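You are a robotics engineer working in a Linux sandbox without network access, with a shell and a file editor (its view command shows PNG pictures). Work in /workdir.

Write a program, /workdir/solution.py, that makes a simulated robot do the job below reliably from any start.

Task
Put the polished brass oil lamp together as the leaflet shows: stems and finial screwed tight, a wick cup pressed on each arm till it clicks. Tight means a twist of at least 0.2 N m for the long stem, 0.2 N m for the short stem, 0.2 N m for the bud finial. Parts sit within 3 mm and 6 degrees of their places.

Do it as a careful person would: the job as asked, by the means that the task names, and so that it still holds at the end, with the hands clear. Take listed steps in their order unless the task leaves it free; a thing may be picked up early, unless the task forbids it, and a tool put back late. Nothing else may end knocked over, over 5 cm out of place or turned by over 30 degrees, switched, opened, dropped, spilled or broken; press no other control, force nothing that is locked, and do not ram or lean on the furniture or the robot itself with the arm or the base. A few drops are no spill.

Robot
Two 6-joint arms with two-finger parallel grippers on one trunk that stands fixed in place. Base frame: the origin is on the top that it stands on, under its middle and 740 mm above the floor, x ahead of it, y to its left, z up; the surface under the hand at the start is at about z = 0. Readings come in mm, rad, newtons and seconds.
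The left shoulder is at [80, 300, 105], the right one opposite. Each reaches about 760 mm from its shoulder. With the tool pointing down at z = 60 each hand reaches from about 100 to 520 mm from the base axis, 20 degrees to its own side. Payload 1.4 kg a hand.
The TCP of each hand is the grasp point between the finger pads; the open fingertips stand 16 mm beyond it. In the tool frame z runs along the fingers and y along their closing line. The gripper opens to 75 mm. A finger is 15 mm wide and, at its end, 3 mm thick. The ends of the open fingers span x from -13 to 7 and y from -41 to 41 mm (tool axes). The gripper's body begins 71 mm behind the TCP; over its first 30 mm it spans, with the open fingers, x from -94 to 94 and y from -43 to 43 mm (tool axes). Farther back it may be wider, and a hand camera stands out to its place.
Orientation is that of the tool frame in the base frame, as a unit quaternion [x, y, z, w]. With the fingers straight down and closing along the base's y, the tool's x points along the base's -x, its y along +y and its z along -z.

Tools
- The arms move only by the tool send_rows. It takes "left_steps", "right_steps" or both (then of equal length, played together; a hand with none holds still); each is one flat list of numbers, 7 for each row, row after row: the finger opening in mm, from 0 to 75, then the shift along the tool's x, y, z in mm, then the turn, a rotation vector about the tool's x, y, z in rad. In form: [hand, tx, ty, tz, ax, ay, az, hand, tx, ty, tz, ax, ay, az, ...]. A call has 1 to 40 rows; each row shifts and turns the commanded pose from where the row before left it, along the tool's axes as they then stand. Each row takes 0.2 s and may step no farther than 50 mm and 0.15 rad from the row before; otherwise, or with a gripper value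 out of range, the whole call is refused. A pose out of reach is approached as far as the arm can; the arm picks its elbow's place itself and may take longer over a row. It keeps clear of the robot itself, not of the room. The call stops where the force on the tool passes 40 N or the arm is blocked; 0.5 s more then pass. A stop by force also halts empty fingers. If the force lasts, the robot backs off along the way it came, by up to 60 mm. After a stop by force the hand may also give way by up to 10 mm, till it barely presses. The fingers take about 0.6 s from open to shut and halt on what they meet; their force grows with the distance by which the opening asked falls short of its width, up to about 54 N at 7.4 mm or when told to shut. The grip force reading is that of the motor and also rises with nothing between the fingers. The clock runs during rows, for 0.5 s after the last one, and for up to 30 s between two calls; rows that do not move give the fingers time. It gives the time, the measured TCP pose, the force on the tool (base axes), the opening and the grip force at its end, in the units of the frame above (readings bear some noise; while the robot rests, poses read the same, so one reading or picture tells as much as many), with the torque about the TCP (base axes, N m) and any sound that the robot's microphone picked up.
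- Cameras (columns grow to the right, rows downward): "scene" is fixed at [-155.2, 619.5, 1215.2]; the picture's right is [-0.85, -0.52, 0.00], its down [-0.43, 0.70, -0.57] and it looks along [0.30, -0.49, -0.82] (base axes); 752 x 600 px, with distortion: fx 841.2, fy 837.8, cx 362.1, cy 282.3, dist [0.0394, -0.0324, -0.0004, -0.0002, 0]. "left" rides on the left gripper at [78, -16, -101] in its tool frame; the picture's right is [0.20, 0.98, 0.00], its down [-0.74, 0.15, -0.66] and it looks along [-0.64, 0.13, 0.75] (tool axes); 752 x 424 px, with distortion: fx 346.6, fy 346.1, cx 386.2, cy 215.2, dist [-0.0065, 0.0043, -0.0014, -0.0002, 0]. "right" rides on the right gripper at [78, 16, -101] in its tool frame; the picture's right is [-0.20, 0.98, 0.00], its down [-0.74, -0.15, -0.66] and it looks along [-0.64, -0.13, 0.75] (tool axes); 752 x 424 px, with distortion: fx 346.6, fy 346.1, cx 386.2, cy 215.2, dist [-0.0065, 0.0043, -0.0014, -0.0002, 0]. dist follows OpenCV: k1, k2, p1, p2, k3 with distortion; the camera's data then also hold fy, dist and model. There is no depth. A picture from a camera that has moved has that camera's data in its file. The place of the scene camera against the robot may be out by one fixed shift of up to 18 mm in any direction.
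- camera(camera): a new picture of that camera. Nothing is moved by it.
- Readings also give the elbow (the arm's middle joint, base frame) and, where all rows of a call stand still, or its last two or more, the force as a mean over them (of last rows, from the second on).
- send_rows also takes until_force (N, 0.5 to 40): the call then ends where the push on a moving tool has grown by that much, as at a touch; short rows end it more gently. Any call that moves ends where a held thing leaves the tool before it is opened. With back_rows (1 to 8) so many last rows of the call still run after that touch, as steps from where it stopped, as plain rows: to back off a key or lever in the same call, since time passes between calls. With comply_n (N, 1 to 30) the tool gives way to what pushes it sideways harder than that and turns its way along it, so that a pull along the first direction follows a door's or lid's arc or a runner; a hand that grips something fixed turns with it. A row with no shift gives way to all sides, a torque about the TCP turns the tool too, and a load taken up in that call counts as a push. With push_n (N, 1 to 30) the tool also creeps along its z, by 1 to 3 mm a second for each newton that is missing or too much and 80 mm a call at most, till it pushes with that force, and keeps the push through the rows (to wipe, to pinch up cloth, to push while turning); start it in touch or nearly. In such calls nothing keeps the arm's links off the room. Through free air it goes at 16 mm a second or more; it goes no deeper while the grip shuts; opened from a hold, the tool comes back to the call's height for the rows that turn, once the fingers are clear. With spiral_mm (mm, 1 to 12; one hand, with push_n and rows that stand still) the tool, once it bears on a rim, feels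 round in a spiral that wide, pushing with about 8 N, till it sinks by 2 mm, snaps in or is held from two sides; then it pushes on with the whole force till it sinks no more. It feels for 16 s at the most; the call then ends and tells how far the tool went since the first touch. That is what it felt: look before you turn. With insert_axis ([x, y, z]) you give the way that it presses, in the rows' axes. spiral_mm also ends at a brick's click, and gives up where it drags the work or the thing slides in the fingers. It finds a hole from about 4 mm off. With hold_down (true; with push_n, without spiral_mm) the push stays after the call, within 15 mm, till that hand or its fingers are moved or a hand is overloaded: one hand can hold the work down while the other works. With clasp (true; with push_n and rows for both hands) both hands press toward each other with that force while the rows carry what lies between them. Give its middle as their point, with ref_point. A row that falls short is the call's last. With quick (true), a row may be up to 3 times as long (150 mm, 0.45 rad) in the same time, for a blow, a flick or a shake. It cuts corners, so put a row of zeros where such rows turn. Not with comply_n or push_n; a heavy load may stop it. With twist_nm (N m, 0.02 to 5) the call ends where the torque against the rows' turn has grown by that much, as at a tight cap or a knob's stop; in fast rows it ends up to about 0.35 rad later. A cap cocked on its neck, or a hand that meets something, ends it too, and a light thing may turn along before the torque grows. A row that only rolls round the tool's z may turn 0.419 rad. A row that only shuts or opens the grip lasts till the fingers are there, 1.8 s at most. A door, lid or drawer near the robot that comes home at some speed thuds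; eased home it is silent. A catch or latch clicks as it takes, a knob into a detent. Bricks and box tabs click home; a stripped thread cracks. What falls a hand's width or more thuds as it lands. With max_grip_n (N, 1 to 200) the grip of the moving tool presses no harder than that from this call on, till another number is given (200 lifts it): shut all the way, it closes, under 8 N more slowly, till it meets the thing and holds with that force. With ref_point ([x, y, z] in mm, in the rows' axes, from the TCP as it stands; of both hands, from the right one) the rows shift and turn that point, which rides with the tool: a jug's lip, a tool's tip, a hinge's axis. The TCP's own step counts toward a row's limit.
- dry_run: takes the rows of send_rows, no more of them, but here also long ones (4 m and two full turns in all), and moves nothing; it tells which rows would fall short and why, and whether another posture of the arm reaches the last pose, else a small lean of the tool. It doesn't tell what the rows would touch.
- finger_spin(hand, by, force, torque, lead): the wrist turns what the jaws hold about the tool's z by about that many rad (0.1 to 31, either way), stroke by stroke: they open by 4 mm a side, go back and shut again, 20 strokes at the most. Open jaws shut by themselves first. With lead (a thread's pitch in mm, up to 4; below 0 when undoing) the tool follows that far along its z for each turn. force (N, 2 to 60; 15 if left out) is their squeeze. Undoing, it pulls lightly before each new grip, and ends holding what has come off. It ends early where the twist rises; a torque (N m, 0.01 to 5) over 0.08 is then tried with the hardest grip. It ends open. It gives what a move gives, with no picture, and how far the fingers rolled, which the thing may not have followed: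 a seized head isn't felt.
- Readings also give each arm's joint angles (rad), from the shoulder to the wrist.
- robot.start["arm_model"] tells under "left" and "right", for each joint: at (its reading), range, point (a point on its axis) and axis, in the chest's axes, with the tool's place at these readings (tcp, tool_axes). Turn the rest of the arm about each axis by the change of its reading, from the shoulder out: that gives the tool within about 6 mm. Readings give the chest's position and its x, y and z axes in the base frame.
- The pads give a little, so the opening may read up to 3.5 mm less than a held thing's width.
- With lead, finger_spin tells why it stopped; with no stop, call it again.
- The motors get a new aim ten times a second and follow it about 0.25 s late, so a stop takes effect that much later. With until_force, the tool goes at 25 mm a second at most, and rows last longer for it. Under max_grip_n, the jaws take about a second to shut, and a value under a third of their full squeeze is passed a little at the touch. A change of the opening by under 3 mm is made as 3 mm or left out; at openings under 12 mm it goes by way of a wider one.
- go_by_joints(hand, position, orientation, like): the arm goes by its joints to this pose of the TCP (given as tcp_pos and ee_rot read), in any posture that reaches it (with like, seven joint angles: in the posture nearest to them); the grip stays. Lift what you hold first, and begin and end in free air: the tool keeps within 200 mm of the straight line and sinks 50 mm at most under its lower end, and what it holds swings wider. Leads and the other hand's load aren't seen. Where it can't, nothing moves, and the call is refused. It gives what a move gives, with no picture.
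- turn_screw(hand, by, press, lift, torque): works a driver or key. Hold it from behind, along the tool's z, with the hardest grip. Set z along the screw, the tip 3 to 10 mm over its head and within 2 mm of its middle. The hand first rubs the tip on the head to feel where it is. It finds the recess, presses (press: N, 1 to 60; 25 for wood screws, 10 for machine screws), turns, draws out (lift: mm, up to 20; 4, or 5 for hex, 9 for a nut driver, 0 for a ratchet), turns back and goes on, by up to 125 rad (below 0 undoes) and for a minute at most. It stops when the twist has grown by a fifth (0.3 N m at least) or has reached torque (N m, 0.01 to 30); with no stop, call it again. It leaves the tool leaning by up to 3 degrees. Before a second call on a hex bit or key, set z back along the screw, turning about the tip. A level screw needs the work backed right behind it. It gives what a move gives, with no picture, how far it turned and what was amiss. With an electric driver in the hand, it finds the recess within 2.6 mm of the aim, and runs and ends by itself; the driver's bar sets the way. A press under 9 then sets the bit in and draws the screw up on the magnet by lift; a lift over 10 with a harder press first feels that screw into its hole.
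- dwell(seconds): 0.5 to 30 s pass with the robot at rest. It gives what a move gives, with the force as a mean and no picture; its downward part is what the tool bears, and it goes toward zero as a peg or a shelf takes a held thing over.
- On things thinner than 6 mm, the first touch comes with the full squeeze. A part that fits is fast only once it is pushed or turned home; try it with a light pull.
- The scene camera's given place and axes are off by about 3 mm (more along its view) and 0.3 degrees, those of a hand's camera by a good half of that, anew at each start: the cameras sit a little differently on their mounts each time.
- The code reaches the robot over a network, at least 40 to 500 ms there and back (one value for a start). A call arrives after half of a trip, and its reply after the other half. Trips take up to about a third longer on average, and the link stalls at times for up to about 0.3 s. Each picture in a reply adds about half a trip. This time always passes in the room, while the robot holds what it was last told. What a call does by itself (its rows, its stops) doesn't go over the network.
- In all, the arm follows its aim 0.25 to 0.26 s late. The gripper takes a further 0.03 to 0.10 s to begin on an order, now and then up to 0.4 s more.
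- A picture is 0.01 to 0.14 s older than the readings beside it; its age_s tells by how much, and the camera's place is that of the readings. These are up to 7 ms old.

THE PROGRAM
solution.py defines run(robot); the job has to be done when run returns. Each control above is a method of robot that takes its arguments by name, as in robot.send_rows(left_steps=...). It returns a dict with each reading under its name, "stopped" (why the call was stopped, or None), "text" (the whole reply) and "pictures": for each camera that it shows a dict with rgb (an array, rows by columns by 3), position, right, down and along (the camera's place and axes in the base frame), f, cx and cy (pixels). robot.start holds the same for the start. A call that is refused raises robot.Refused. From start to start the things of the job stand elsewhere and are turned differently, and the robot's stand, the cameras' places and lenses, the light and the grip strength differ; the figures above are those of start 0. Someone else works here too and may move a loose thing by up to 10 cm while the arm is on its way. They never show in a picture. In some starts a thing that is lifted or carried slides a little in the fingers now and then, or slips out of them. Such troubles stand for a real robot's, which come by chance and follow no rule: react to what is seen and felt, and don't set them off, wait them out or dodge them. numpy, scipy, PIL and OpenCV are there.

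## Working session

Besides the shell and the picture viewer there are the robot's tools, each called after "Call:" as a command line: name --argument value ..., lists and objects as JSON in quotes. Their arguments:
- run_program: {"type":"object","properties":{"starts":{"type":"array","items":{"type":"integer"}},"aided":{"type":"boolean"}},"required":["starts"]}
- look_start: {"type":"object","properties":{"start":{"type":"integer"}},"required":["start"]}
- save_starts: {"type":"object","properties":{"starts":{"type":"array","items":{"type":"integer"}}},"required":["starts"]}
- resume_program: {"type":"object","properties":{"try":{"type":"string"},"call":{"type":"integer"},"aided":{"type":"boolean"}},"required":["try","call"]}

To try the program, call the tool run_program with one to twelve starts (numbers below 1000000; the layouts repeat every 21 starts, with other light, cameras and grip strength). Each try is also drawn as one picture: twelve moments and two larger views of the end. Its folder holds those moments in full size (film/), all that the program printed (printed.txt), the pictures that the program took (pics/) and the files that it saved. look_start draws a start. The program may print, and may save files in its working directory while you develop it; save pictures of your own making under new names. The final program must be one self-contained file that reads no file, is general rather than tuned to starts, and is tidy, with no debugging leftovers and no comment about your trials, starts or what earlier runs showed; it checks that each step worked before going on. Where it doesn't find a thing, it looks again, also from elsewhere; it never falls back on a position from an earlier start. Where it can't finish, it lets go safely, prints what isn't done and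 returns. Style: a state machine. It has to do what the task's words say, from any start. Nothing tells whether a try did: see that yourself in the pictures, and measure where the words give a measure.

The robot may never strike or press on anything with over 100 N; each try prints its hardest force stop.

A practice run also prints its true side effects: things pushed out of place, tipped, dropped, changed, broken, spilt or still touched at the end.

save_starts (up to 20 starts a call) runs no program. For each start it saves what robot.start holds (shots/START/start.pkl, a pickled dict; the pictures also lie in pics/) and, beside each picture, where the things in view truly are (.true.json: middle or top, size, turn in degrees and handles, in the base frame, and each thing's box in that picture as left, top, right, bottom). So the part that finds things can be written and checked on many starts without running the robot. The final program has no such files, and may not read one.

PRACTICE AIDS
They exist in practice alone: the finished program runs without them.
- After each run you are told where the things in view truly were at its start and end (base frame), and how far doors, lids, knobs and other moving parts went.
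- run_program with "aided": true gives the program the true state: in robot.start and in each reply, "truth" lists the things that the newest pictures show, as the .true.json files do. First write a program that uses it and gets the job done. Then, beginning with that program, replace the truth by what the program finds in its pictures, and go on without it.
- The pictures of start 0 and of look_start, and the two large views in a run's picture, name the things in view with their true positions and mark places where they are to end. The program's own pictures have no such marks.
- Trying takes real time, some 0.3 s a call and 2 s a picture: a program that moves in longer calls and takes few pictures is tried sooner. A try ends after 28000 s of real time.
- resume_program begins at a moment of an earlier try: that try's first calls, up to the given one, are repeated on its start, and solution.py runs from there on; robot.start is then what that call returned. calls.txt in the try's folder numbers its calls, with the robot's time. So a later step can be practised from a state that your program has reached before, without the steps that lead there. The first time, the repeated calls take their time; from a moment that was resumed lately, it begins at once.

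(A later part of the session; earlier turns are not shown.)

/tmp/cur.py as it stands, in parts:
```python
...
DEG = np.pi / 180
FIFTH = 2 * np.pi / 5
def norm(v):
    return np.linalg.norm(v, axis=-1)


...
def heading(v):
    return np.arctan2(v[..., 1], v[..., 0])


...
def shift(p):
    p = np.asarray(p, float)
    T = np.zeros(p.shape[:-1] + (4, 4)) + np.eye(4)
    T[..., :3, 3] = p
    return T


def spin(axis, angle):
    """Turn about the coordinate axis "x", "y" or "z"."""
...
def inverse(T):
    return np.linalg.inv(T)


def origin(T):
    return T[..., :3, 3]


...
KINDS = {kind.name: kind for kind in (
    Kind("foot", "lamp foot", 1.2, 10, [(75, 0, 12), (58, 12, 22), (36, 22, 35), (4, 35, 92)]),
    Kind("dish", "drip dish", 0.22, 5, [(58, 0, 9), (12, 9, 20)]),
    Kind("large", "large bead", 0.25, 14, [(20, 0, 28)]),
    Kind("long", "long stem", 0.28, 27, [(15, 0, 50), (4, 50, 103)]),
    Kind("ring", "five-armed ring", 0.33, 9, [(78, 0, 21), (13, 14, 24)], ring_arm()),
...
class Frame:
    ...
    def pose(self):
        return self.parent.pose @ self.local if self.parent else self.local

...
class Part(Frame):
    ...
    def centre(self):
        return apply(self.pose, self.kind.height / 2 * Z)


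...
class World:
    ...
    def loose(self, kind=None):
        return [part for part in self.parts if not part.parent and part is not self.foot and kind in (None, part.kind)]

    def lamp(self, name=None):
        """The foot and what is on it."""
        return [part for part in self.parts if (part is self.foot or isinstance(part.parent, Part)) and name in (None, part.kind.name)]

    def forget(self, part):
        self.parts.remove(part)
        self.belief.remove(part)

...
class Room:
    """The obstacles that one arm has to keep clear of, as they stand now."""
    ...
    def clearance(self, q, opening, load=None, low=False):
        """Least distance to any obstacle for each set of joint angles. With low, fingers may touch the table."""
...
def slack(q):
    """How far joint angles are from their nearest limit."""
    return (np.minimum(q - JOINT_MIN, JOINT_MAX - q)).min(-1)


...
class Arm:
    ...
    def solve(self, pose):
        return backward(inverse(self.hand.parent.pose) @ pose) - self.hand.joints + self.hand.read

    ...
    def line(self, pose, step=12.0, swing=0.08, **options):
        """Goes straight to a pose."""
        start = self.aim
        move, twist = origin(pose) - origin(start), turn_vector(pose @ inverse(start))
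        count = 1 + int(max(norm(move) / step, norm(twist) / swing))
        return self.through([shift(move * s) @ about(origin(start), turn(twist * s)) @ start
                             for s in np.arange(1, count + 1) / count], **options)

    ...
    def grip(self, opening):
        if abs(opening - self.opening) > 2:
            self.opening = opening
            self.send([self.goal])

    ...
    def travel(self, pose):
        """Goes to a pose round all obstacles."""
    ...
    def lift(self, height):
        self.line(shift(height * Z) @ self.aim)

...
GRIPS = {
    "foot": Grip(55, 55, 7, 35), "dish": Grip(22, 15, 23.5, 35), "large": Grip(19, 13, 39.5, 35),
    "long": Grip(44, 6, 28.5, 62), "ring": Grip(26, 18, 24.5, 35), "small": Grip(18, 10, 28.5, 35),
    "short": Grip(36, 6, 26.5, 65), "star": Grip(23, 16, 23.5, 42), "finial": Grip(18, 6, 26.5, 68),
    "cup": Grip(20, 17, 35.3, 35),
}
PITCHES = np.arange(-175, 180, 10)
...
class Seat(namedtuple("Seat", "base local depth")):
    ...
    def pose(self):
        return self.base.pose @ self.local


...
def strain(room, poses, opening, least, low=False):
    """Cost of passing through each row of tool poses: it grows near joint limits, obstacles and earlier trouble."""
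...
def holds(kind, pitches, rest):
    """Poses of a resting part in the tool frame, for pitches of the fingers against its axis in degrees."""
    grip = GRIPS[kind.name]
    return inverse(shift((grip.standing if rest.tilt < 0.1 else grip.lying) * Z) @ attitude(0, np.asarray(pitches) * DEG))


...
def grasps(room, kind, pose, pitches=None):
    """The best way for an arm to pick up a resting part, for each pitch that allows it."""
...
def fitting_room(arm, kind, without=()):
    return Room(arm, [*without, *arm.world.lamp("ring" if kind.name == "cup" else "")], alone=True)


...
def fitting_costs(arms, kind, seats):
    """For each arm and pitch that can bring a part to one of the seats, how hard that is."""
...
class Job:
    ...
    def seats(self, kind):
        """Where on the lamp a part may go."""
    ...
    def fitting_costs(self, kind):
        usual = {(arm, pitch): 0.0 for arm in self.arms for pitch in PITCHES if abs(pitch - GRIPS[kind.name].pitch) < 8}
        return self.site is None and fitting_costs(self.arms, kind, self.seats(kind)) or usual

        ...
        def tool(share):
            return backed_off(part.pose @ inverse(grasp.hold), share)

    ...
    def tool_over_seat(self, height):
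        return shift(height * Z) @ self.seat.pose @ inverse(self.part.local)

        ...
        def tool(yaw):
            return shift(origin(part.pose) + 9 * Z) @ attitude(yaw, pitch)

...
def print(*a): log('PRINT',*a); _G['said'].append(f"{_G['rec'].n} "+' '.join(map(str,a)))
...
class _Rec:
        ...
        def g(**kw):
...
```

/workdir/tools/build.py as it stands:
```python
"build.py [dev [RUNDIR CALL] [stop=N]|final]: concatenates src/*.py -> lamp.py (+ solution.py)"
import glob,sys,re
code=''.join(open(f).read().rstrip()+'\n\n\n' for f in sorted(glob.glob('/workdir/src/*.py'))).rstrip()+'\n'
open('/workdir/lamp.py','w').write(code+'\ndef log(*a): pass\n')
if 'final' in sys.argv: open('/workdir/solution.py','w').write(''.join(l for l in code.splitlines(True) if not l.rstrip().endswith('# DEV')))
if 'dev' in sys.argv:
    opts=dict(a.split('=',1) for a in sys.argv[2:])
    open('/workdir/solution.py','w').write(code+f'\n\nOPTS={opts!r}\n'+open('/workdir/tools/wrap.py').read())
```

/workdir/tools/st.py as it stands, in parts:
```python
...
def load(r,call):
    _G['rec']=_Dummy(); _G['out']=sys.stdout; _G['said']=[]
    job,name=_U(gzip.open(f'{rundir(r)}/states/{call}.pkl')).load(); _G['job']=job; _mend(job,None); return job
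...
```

```bash
cd /workdir && tools/py <<'E'
job=load('26.0',697)
w=job.world
kind=KINDS['cup']
for p in w.loose(): w.forget(p)
ring=w.lamp('ring')[0]
for x in (210,240,270,300):
  for pitch in (45,55,65,75):
    row=[]
    for az in range(0,61,6):
        w.foot.local=shift([x,0,0])
        ring.local=shift([0,0,132.4])@spin('z',az*DEG)
        seat=job.seats(kind)[0]
        arm=job.arms[0]
        room=fitting_room(arm,kind)
        hold=holds(kind,pitch,kind.usual_rest)
        spins=np.arange(120)*3*DEG
        poses=seat.pose@spin('z',spins)
        stages=[shift(h*Z) for h in np.linspace(0,seat.depth+12,3)]
        tools=poses[:,None]@np.array(stages)@inverse(hold)
        q=arm.solve(tools); sp=slack(q).min(1)
        ok=sp>0.06
        gap=room.clearance(q[ok].reshape(-1,6),45).reshape(-1,3).min(1)
        i=gap.argmax()
        row.append('%3.0f/%4.0f'%(gap[i],heading(tools[ok][i,0,:3,2])/DEG))
    print(x,pitch,' '.join(row))
E
```

```text
210 45  -6/-120  -3/-120  -0/-120   3/-120   5/-120   8/-120  11/-120  14/-120  17/-120  20/-120  22/-120
210 55   0/-123   2/-120   5/-120   8/-120  10/-120  12/-120  14/-120  15/-117  18/-117  20/-117  23/-117
210 65   3/-120   6/-120   8/-120  10/-120  11/-117  13/-117  15/-117  18/-117  20/-117  23/-117  26/-117
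210 75   7/-120   8/-120   9/-117  11/-117  13/-117  16/-117  17/-114  19/-114  22/-114  24/-114  26/-114
240 45  -7/-117  -4/-117  -2/-117   1/-117   4/-117   5/-114   8/-114  11/-114  14/-114  17/-114  21/-117
240 55  -3/-117   0/-117   3/-117   6/-117   9/-117  11/-117  13/-117  14/-114  17/-114  19/-114  22/-114
240 65   1/-117   4/-117   7/-117   9/-117  11/-117  12/-114  14/-114  17/-114  19/-114  22/-114  24/-114
240 75   5/-117   7/-117   8/-114  10/-114  12/-114  14/-114  17/-114  18/-111  21/-111  23/-111  25/-111
270 45  -9/-114  -7/-111  -4/-111  -2/-111   1/-111   4/-111   7/-111  10/-111  13/-111  16/-111  18/-111
270 55  -4/-114  -1/-114   2/-114   5/-114   8/-114  10/-114  11/-111  13/-111  15/-111  18/-111  20/-111
270 65  -0/-114   3/-114   6/-114   8/-114  10/-114  11/-111  13/-111  15/-111  18/-111  20/-111  23/-111
270 75   4/-114   7/-114   8/-114   9/-111  11/-111  13/-111  16/-111  18/-111  19/-108  22/-108  24/-108
300 45 -11/-108  -9/-108  -6/-108  -3/-108  -0/-108   3/-108   5/-108   8/-108  11/-108  14/-108  17/-108
300 55  -5/-111  -3/-111   0/-111   3/-111   6/-111   8/-108  10/-108  12/-108  14/-108  17/-108  19/-108
300 65  -2/-111   1/-111   4/-111   7/-111   9/-111  11/-111  12/-108  14/-108  17/-108  19/-108  22/-108
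300 75   2/-111   5/-111   7/-111   9/-111  10/-108  12/-108  14/-108  17/-108  19/-108  22/-108  24/-108
```

```bash
cd /workdir && tools/e <<'E'
sub('g','''PITCHES = np.arange(-175, 180, 10)
''','''PITCHES = np.r_[np.arange(-175, 180, 10), 49, 52, 128, 131]
''')
sub('g','''        options = spins, pitches if plain else np.r_[PITCHES, 49, 52, 128, 131], [0], [0] if plain else [0, 7]''','''        options = spins, pitches if plain else PITCHES, [0], [0] if plain else [0, 7]''')
sub('g','''        return self.base.pose @ self.local


def open_width(kind):
    return GRIPS[kind.name].width + 22
''','''        return self.base.pose @ self.local

    @property
    def standoff(self):
        """The shift from the seat to where a part is clear of the lamp."""
        return shift((self.depth + 22) * Z + (origin(self.pose) - origin(self.base.pose)) * (0.4, 0.4, 0))


def open_width(kind, on_lamp=False):
    return GRIPS[kind.name].width + (13 if on_lamp else 22)
''')
sub('g','''    stages = [shift(height * Z) for height in np.linspace(0, seat.depth + 25, 3)] + [spin("z", -55 * DEG)] * kind.screwed
    tools = poses[:, None] @ np.array(stages) @ inverse(hold)
    cost = strain(room, tools, GRIPS[kind.name].width + 14, -3 if kind.name != "cup" else 0)
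''','''    stages = [poses, shift((seat.depth + 15) * Z) @ poses, seat.standoff @ poses] + [poses @ spin("z", -55 * DEG)] * kind.screwed
    tools = np.stack(stages, 1) @ inverse(hold)
    cost = strain(room, tools, open_width(kind, True), -3)
''')
sub('g','''    spins = np.arange(5) * FIFTH if keyed else np.arange(45) * 8 * DEG''','''    spins = np.arange(5) * FIFTH if keyed else np.arange(90) * 4 * DEG''')
sub('g','''(90 if kind.screwed else 60)''','''(90 if kind.screwed else 55)''')
sub('h','''        self.arm.grip(open_width(self.part.kind))
''','''        self.arm.grip(open_width(self.part.kind, bool(parent)))
''')
sub('h','''        arm.travel(self.tool_over_seat(depth + 22))''','''        arm.travel(self.seat.standoff @ self.tool_over_seat(0))''')
sub('h','''        self.arm.lift(max(35, self.seat.depth + 10))''','''        self.arm.lift(self.seat.depth + 15)''')
sub('h','''            self.arm.line(self.tool_over_seat(seat.depth + 20), step=6)''','''            self.arm.line(self.tool_over_seat(seat.depth + 15), step=6)''')
sub('h','''        if norm(origin(arm.aim) - origin(tool(0))) > 20:
            arm.opening = opening
''','''        arm.grip(opening)
        if norm(origin(arm.aim) - origin(tool(0))) > 20:
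''')
sub('h','''        arm.travel(shift((place.depth + 25) * Z) @ place.pose @ inverse(hold))''','''        arm.travel(place.standoff @ place.pose @ inverse(hold))''')
E
tools/py <<'E'
job=load('26.0',697)
w=job.world
kind=KINDS['cup']
import time
for seat in job.seats(kind):
    t=time.time()
    print(origin(seat.pose).round(),{(a.side,int(p)):round(c,1) for (a,p),c in fitting_costs(job.arms,kind,[seat]).items()},time.time()-t)
for cup in w.loose(kind):
    print(cup.centre.round(),[(g.arm.side[0],int(g.pitch),round(g.cost,1)) for arm in job.arms for g in grasps(Room(arm,[cup],alone=True),kind,cup.pose) if g.pitch>30])
E
```

```text
[337.  62. 145.] {('left', 49): np.float64(9.1), ('left', 52): np.float64(8.5)} 0.08331942558288574
[271. 106. 145.] {('left', 25): np.float64(6.6), ('left', 35): np.float64(1.7), ('left', 45): np.float64(1.4), ('left', 49): np.float64(1.7), ('left', 52): np.float64(2.1)} 0.10740876197814941
[209.  56. 146.] {('left', 25): np.float64(6.6), ('left', 35): np.float64(1.5), ('left', 45): np.float64(1.3), ('left', 49): np.float64(1.7), ('left', 52): np.float64(2.0), ('right', 35): np.float64(4.3), ('right', 45): np.float64(4.0), ('right', 49): np.float64(5.1), ('right', 52): np.float64(6.0)} 0.1473379135131836
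[237. -18. 146.] {('left', 45): np.float64(8.7), ('left', 49): np.float64(7.8), ('left', 52): np.float64(7.3), ('right', 25): np.float64(6.0), ('right', 35): np.float64(1.1), ('right', 45): np.float64(1.0), ('right', 49): np.float64(1.4), ('right', 52): np.float64(1.8)} 0.1474771499633789
[316. -15. 146.] {('right', 35): np.float64(3.6), ('right', 45): np.float64(2.5), ('right', 49): np.float64(2.8), ('right', 52): np.float64(3.0)} 0.1166691780090332
[148. -51.  11.] [('l', 35, np.float64(2.4)), ('l', 45, np.float64(2.6)), ('l', 49, np.float64(2.8)), ('r', 35, np.float64(0.8)), ('r', 45, np.float64(1.4)), ('r', 49, np.float64(3.0))]
[ 323. -251.   11.] [('l', 45, np.float64(1.3)), ('l', 49, np.float64(2.8)), ('r', 35, np.float64(0.3)), ('r', 45, np.float64(1.3)), ('r', 49, np.float64(3.0))]
[ 227. -224.   10.] [('l', 35, np.float64(0.4)), ('l', 45, np.float64(1.1)), ('l', 49, np.float64(2.8)), ('r', 35, np.float64(1.0)), ('r', 45, np.float64(1.8)), ('r', 49, np.float64(3.2))]
[ 301. -390.   11.] [('r', 35, np.float64(0.3)), ('r', 45, np.float64(1.3)), ('r', 49, np.float64(3.1))]
[ 367. -473.   10.] [('r', 35, np.float64(0.2)), ('r', 45, np.float64(1.2)), ('r', 49, np.float64(2.9))]
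```

```bash
cd /workdir && cat tools/wrap.py && python tools/build.py dev resume=026_start0:697
```

```text
# ---- dev wrapper: OPTS resume=RUN:CALL (state pickle), stop=N (stop when len(todo)<=N), fails=N, calls=N
import pickle as _pk, time as _tm, gzip as _gz, io as _io, os as _os, traceback as _tb, builtins as _bi
cv2.setNumThreads(1)
np.set_printoptions(precision=1,suppress=True,linewidth=200)
_NAME={'lamp foot':'foot','wide drip dish':'dish','large bead':'large','small bead':'small','five-armed ring':'ring','small star dish':'star','long stem':'long','short stem':'short','bud finial':'finial','wick cup':'cup'}
_G={}
def _fmt(a): return f'{a:.2f}' if isinstance(a,(float,np.floating)) else str(a)
def log(*a):
    _G['out'].write(f"{_G['rec'].n:4d} "+' '.join(map(_fmt,a))+'\n'); _G['out'].flush()
def print(*a): log('PRINT',*a); _G['said'].append(f"{_G['rec'].n} "+' '.join(map(str,a)))
class _Stop(BaseException): pass
class _Rec:
    def __init__(s,robot,n=0): s.r=robot; s.n=n; s.start=s.last=robot.start; s.Refused=robot.Refused; s.log=[('start',{},s.strip(robot.start))]
    def strip(s,d):
        d=dict(d); d['pictures']={c:{k:v for k,v in p.items() if k!='rgb'} for c,p in (d.get('pictures') or {}).items()}; d['n']=s.n; return d
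    def __getattr__(s,n):
        f=getattr(s.r,n)
        def g(**kw):
            if len(s.log)>int(OPTS.get('calls',4000)): raise _Stop
            t=_tm.time()
            try: d=f(**kw)
            except s.Refused as e:
                s.log.append(('refused',kw,{'text':str(e),'n':s.n})); raise
            s.n+=1; e=s.strip(d); e['wall']=_tm.time()-t; s.log.append((n,kw,e)); s.last=d
            if d.get('stopped') or d.get('heard'): log('   REPLY',d.get('stopped'),d.get('heard'))
            return d
        return g
class _P(_pk.Pickler):
    def persistent_id(s,o):
        if isinstance(o,type) and globals().get(o.__name__) is o and o.__module__==Job.__module__: return ('c',o.__name__)
        if isinstance(o,Kind): return ('k',o.name)
        if isinstance(o,_Rec): return ('r',)
        if isinstance(o,np.ndarray) and o.size>200000 and o.dtype!=bool: return ('n',)
class _U(_pk.Unpickler):
    def persistent_load(s,p): return globals()[p[1]] if p[0]=='c' else KINDS[p[1]] if p[0]=='k' else _G['rec'] if p[0]=='r' else None
def _truth(part,T):
    c=[t for t in T or [] if _NAME.get(t['name'])==part.kind.name]
    return min(c,key=lambda t:norm(part.centre-t['centre'])) if c else None
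def _yaws(): return ' '.join(f"{_NAME[t['name']]}:{t['yaw']:.0f}" for t in _G['rec'].last.get('truth') or [] if t['name']!='leaflet' and t['centre'][2]>40 and _NAME[t['name']] not in('dish','large','small','cup'))
_look,_step,_meas=World.look,Job.step,World._measure
def _meas2(self,picture,part,**k):
    f=_meas(self,picture,part,**k); _G['fits'][part]=f; _G['pic']=picture; return f
def _look2(self,name):
    _G['fits']={}; before=list(self.parts); t=_tm.process_time(); seen=_look(self,name); job=_G['job']; T=_G['rec'].last.get('truth'); s=''
    for p in (job.part,self.foot):
        if p in self.parts:
            f=_G['fits'].get(p); u=_truth(p,T)
            s+=f' | {p.kind.name} '+(f'{f.score:.2f}/{f.shown:.1f}' if f else '-')+(f" err {p.centre-u['centre']} tilt {tilt_of(p.pose)/DEG:.0f}/{u['tilt']}" if u else '')
    new=[f"{p.kind.name}{'' if p.sure else '?'}" for p in self.parts if p not in before]; old=[f"{p.kind.name}{'' if p.sure else '?'}" for p in before if p not in self.parts]
    log(f'   look {name[0]} n={len(seen)}'+(f" +{','.join(new)}" if new else '')+(f" -{','.join(old)}" if old else '')+(f' leads={len(self.leads)}' if self.leads else '')+s)
    if 'onlook' in _G: _G['onlook'](self,name)
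    return seen
def _step2(self,state):
    if 'replay' not in _G:
        with _gz.open(f"states/{_G['rec'].n}.pkl",'wb',1) as f: _P(f).dump((self,state.__name__))
    log('STATE',state.__name__,self.part.kind.name if self.part else '',f"t={_G['rec'].last.get('t','')} cpu={_tm.process_time()-_G['cpu']:.0f}")
    if len(self.todo)<=int(OPTS.get('stop',-1)) or sum(self.failures.values())-_G['f0']>int(OPTS.get('fails',99)) or self.steps[len(self.todo)]>int(OPTS.get('steps',45)): raise _Stop
    return _step(self,state)
World.look,Job.step,World._measure=_look2,_step2,_meas2
def _mend(job,rec):
    class R: start=job.arm.reply
    new=Job(R); old=not hasattr(job.world,'table_corners')
    for a,b in [(job,new),(job.world,new.world),*zip(job.arms,new.arms)]+[(p,Part(new.world.belief,p.kind,p.local,[1]*6)) for p in job.world.parts]:
        for k,v in vars(b).items(): vars(a).setdefault(k,v)
    if old: job.world.scene_table=False; job.world.table_corners=np.array([(-80,-450),(-80,450),(800,450),(800,-450.)])
def run(robot):
    res=OPTS.get('resume'); _os.makedirs('states',exist_ok=True)
    rec=_G['rec']=_Rec(robot,int(res.split(':')[1]) if res else 0); _G.setdefault('out',open('trace.txt','w')); _G['said']=[]; _G['cpu']=_tm.process_time(); w=_tm.time(); job=None
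    try:
        if res: job,name=_U(_gz.open('/workdir/runs/%s/states/%s.pkl'%tuple(res.split(':')))).load()
        else: job,name=Job(rec),'survey'
        if res: _mend(job,rec)
        _G['job']=job; _G['f0']=sum(job.failures.values()); state=getattr(job,name)
        if 'exp' in OPTS: exec(open(f"/workdir/exp/{OPTS['exp']}.py").read(),globals()); state=experiment(job,rec)
        while state: state=job.step(state)
    except _Stop: log('STOPPED')
    except Exception: print(_tb.format_exc()[-900:])
    finally:
        if 'replay' not in _G: _pk.dump(rec.log,open('log.pkl','wb'))
    log('END',[(t['name'],t['centre'],t['yaw'],t['tilt']) for t in rec.last.get('truth') or []])
    _bi.print('\n'.join(_G['said'])[-1200:]); _bi.print(f"left {len(job.todo)} calls {rec.n} cpu {_tm.process_time()-_G['cpu']:.0f} wall {_tm.time()-w:.0f}")
```

Call:
resume_program --try "026_start0" --call 697 --aided true

```text
start 0: the program ran to its end; ended at 1743 s after 272 calls; force stops 0; side effects: none; picture: runs/029_start0/film.png
truly, at the start (base frame, mm): lamp foot middle [322.0, 39.0, 46.0], turned -5.0 degrees; wide drip dish middle [280.0, 282.0, 10.0], turned -4.0 degrees; large bead middle [391.0, 246.0, 14.0], turned 72.0 degrees; five-armed ring middle [468.0, -250.0, 12.0], turned -15.0 degrees; small bead middle [521.0, 40.0, 10.0], turned 86.0 degrees; small star dish middle [494.0, 138.0, 11.0], turned 105.0 degrees; long stem middle [86.0, 106.0, 14.0], turned -46.0 degrees; short stem middle [291.0, -87.0, 13.0], turned -163.0 degrees; bud finial middle [456.0, -431.0, 13.0], turned -61.0 degrees; wick cup middle [321.0, -250.0, 11.0], turned 125.0 degrees; wick cup middle [146.0, -51.0, 11.0], turned 23.0 degrees; wick cup middle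 [225.0, -223.0, 11.0], turned -63.0 degrees; wick cup middle [366.0, -472.0, 11.0], turned 112.0 degrees; wick cup middle [299.0, -389.0, 11.0], turned 164.0 degrees; leaflet middle [689.0, -51.0, 133.0], turned -88.0 degrees
truly, at the end (base frame, mm): lamp foot middle [273.0, 38.0, 46.0], turned -21.0 degrees; wide drip dish middle [273.0, 38.0, 44.0], turned -98.0 degrees; large bead middle [273.0, 39.0, 68.0], turned -52.0 degrees; five-armed ring middle [269.0, 33.0, 144.0], turned -31.0 degrees; small bead middle [273.0, 39.0, 166.0], turned 71.0 degrees; small star dish middle [273.0, 39.0, 225.0], turned 110.0 degrees; long stem middle [273.0, 38.0, 133.0], turned 135.0 degrees; short stem middle [273.0, 38.0, 210.0], turned 104.0 degrees; bud finial middle [273.0, 38.0, 263.0], turned -132.0 degrees; wick cup middle [267.0, 107.0, 157.0], turned 84.0 degrees; wick cup middle [237.0, -19.0, 157.0], turned 19.0 degrees; wick cup middle [206.0, 54.0, 157.0], turned -2.0 degrees; wick cup middle [317.0, -13.0, 157.0], turned -109.0 degrees; wick cup middle [335.0, 65.0, 157.0], turned 102.0 degrees
848 pick: the wick cup slipped out of the fingers
left 0 calls 969 cpu 24 wall 559
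```

```bash
cd /workdir && grep -v "look " runs/029_start0/trace.txt | cut -c1-170 | head -150
```

```text
 697 STATE pick cup t=1286.7 cpu=0
 697 grasp cup [147.8 -51.4  10.5] right 35 0.89 True lean -0.00
 714 STATE fit cup t= cpu=2
 714 fit cost 1.09
 721 align True [-13.2 -15.9  17.1] 0.83
 726 align True [ 0.3  0.3 -0.8] 0.51
 727 enter [-0.6 -1.  -4.9]
 727 STATE press cup t=1334.0 cpu=3
 729 press 8.00 [-1.7  1.4  7. ] [-0.9 -2.5  1. ] 
 730 press 12.00 [-2.2  0.2 10.2] [-2.2 -3.5 -0.7] 
 731 press 16.00 [-0.4  0.8 16.3] [-3.4 -4.2 -2. ] 
 732 press 20.00 [ 1.5  1.2 18.3] [-5.5 -5.  -5.2] 
 733    REPLY None snap
 733 press 24.00 [ 0.2  3.2 21.8] [-5.2 -4.8 -8.6] snap
 734 press 12 [-1.1 -1.7 10.3] [-3.2 -3.4 -2.3] snap
 735 press 0 [-1.   0.6 -0.4] [-0.5 -1.8  0.5] snap
 737 STATE step_back cup t=1346.1 cpu=3
 738 STATE check cup t=1347.4 cpu=3
 740 check cup [-0.4 -0.3  0.4] 0.00 True foot:-21 ring:-32 star:108 long:135 short:103 finial:-134
 740 STATE choose  t= cpu=4
 740 STATE pick cup t= cpu=4
 740 grasp cup [ 226.6 -224.1   10.4] left 35 0.61 True lean 0.00
 756 STATE fit cup t= cpu=5
 756 fit cost 1.49
 764 align True [-26.4   4.7  19.5] 1.44
 773 align True [ 1.3  0.7 -0.1] 0.49
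 778 align True [ 0.1 -0.6  1. ] 0.49
 779 enter [-0.7 -0.4 -5.4]
 779 STATE press cup t=1410.3 cpu=7
 781 press 8.00 [ 1.1 -1.4  8.2] [-1.2  0.3  1.1] 
 782 press 12.00 [-1.3  0.9  8.4] [-0.1  1.3  0.6] 
 783    REPLY None snap
 783 press 16.00 [ 0.3 -0.5 15. ] [-0.2  1.9 -0.6] snap
 784 press 12 [0.3 2.  8.6] [-0.8  0.3  0. ] snap
 785 press 0 [-0.3  0.3  0.9] [-0.2  0.   0.8] snap
 787 STATE step_back cup t=1419.8 cpu=7
 788 STATE check cup t=1421.1 cpu=7
 790 check cup [ 0.1  0.  -0.3] 0.00 True foot:-21 ring:-32 star:108 long:135 short:103 finial:-134
 790 STATE choose  t= cpu=7
 790 STATE pick cup t= cpu=7
 790 grasp cup [ 323.1 -250.4   10.6] left 45 1.24 True lean 0.00
 807 STATE fit cup t= cpu=9
 807 fit cost 0.97
 814 align True [-2.  28.4 21.3] 1.25
 821 align True [ 0.3  0.4 -0.4] 0.12
 822 enter [-0.6 -0.4 -4.4]
 822 STATE press cup t=1481.6 cpu=11
 824 press 8.00 [-1.6  1.1  6.6] [0.4 1.3 0.4] 
 825 press 12.00 [-0.6  0.3 11.6] [0.8 1.5 0.1] 
 826 press 16.00 [ 0.6  0.3 14.7] [ 0.7  2.6 -1.5] 
 827 press 20.00 [-1.   0.7 16.9] [ 0.4  2.4 -3.9] 
 828    REPLY None snap
 828 press 24.00 [-0.9  0.9 20.2] [-0.4  4.2 -7.2] snap
 829 press 12 [-1.6  0.8 10.8] [ 0.3  2.1 -1.5] snap
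 830 press 0 [-0.1  0.3 -3.4] [-0.7  0.6  0.9] snap
 832 STATE step_back cup t=1493.8 cpu=11
 833 STATE check cup t=1495.0 cpu=11
 835 check cup [-0.3  0.2  0.4] 0.00 True foot:-21 ring:-31 star:108 long:135 short:103 finial:-134
 835 STATE choose  t= cpu=11
 835 STATE pick cup t= cpu=11
 835 grasp cup [ 301.1 -389.4   10.7] right 45 1.32 True lean -0.00
 848    REPLY stopped in row 4 (right hand): the held thing left the tool; the commanded pose is now the measured one None
 848 PRINT pick: the wick cup slipped out of the fingers
 848 STATE recover cup t=1522.8 cpu=12
 850 STATE choose  t=1525.5 cpu=12
 850 STATE pick cup t=1525.5 cpu=12
 850 grasp cup [ 367.6 -472.6   10.8] right 45 1.12 True lean -0.00
 862 STATE fit cup t= cpu=13
 862 fit cost 2.34
 868 align True [ 19.3 -20.2  17.1] 1.82
 875 align True [-0.2 -0.2 -0.2] 0.38
 876 enter [ 0.2 -0.7 -5. ]
 876 STATE press cup t=1569.3 cpu=14
 878 press 8.00 [1.6 0.8 7.6] [-0.3 -1.7  0.6] 
 879 press 12.00 [-1.8 -1.3  9.2] [-0.8 -2.6 -0.3] 
 880 press 16.00 [ 0.6  1.3 14.5] [-1.5 -3.5 -1.6] 
 881 press 20.00 [ 1.1  1.2 18. ] [-1.6 -3.7 -1.7] 
 882    REPLY None snap
 882 press 24.00 [-0.6 -0.1 21. ] [-3.2 -3.9 -5.7] snap
 883 press 12 [-3.7 -1.2  7.7] [-1.1 -1.9 -1.2] snap
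 884 press 0 [1.7 0.5 0.3] [ 0.9 -1.1  1.5] snap
 886 STATE step_back cup t=1581.3 cpu=15
 887 STATE check cup t=1582.6 cpu=15
 889 check cup [0.1 0.1 0.2] -0.00 True foot:-21 ring:-31 star:108 long:135 short:103 finial:-134
 889 STATE choose  t= cpu=15
 896 STATE pick cup t= cpu=16
 896 indirect 12.11 []
 896 grasp cup [ 316.8 -393.4   15. ] right 49 0.33 False lean -0.00
 907 STATE put_down cup t= cpu=19
 907 put down [ 340. -275.    0.] 6.74
 914 STATE choose cup t= cpu=20
 914 STATE pick cup t= cpu=20
 914 grasp cup [ 342.4 -274.7   10.6] left 49 3.50 True lean 0.00
 929 STATE fit cup t= cpu=21
 929 fit cost 6.46
 936 align True [26.4 10.4 17.4] 2.63
 945 align True [-0.3  0.3  1. ] 0.39
 946 enter [ 0.3 -0.3 -2.5]
 947 enter [-0.2 -0.4 -4.9]
 947 STATE press cup t=1700.8 cpu=23
 949 press 8.00 [-0.1  2.8  5.8] [0.2 0.3 0.5] 
 950 press 12.00 [ 2.4  0.6 12. ] [0.5 0.8 0.1] 
 951 press 16.00 [-0.5  0.4 14. ] [ 1.5  1.5 -0.6] 
 952 press 20.00 [ 1.5  0.6 18. ] [ 1.1  1.3 -0.8] 
 953    REPLY None snap
 953 press 24.00 [ 1.4  2.  22.1] [-0.1  2.4 -3.7] snap
 954 press 12 [ 0.1  1.9 10.1] [ 0.5  0.5 -0.8] snap
 955 press 0 [4.3 0.9 0.6] [-0.  -0.4  1.3] snap
 957 STATE step_back cup t=1712.4 cpu=23
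 958 STATE check cup t=1713.8 cpu=23
 960 check cup [-0.2 -0.1  0.6] 0.00 True foot:-21 ring:-31 star:110 long:135 short:104 finial:-132
 960 STATE choose  t= cpu=23
 960 STATE look_over  t= cpu=23
 968 over ['large'] -0.20 foot:-21 ring:-31 star:110 long:135 short:104 finial:-132
 968 STATE finish  t= cpu=24
 969 END [('lamp foot', [273.0, 38.0, 46.0], -21.0, 0), ('wide drip dish', [273.0, 38.0, 44.0], -98.0, 0), ('large bead', [273.0, 39.0, 68.0], -52.0, 0), ('five-armed rin
```

View /workdir/runs/029_start0/film.png

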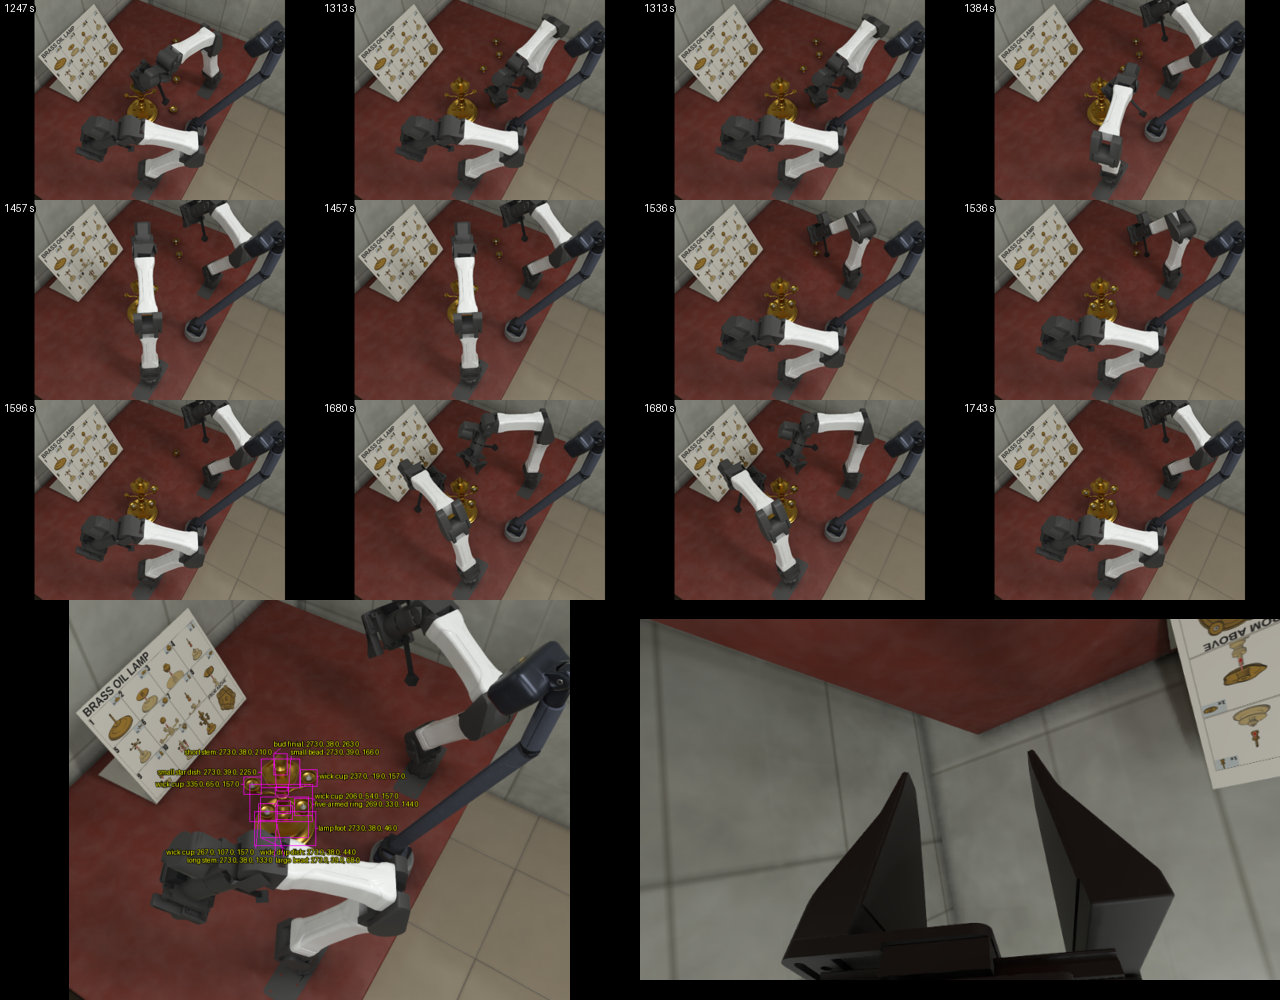

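```bash
cd /workdir && python tools/build.py dev fails=8 calls=1800
```

```text
(no output)
```

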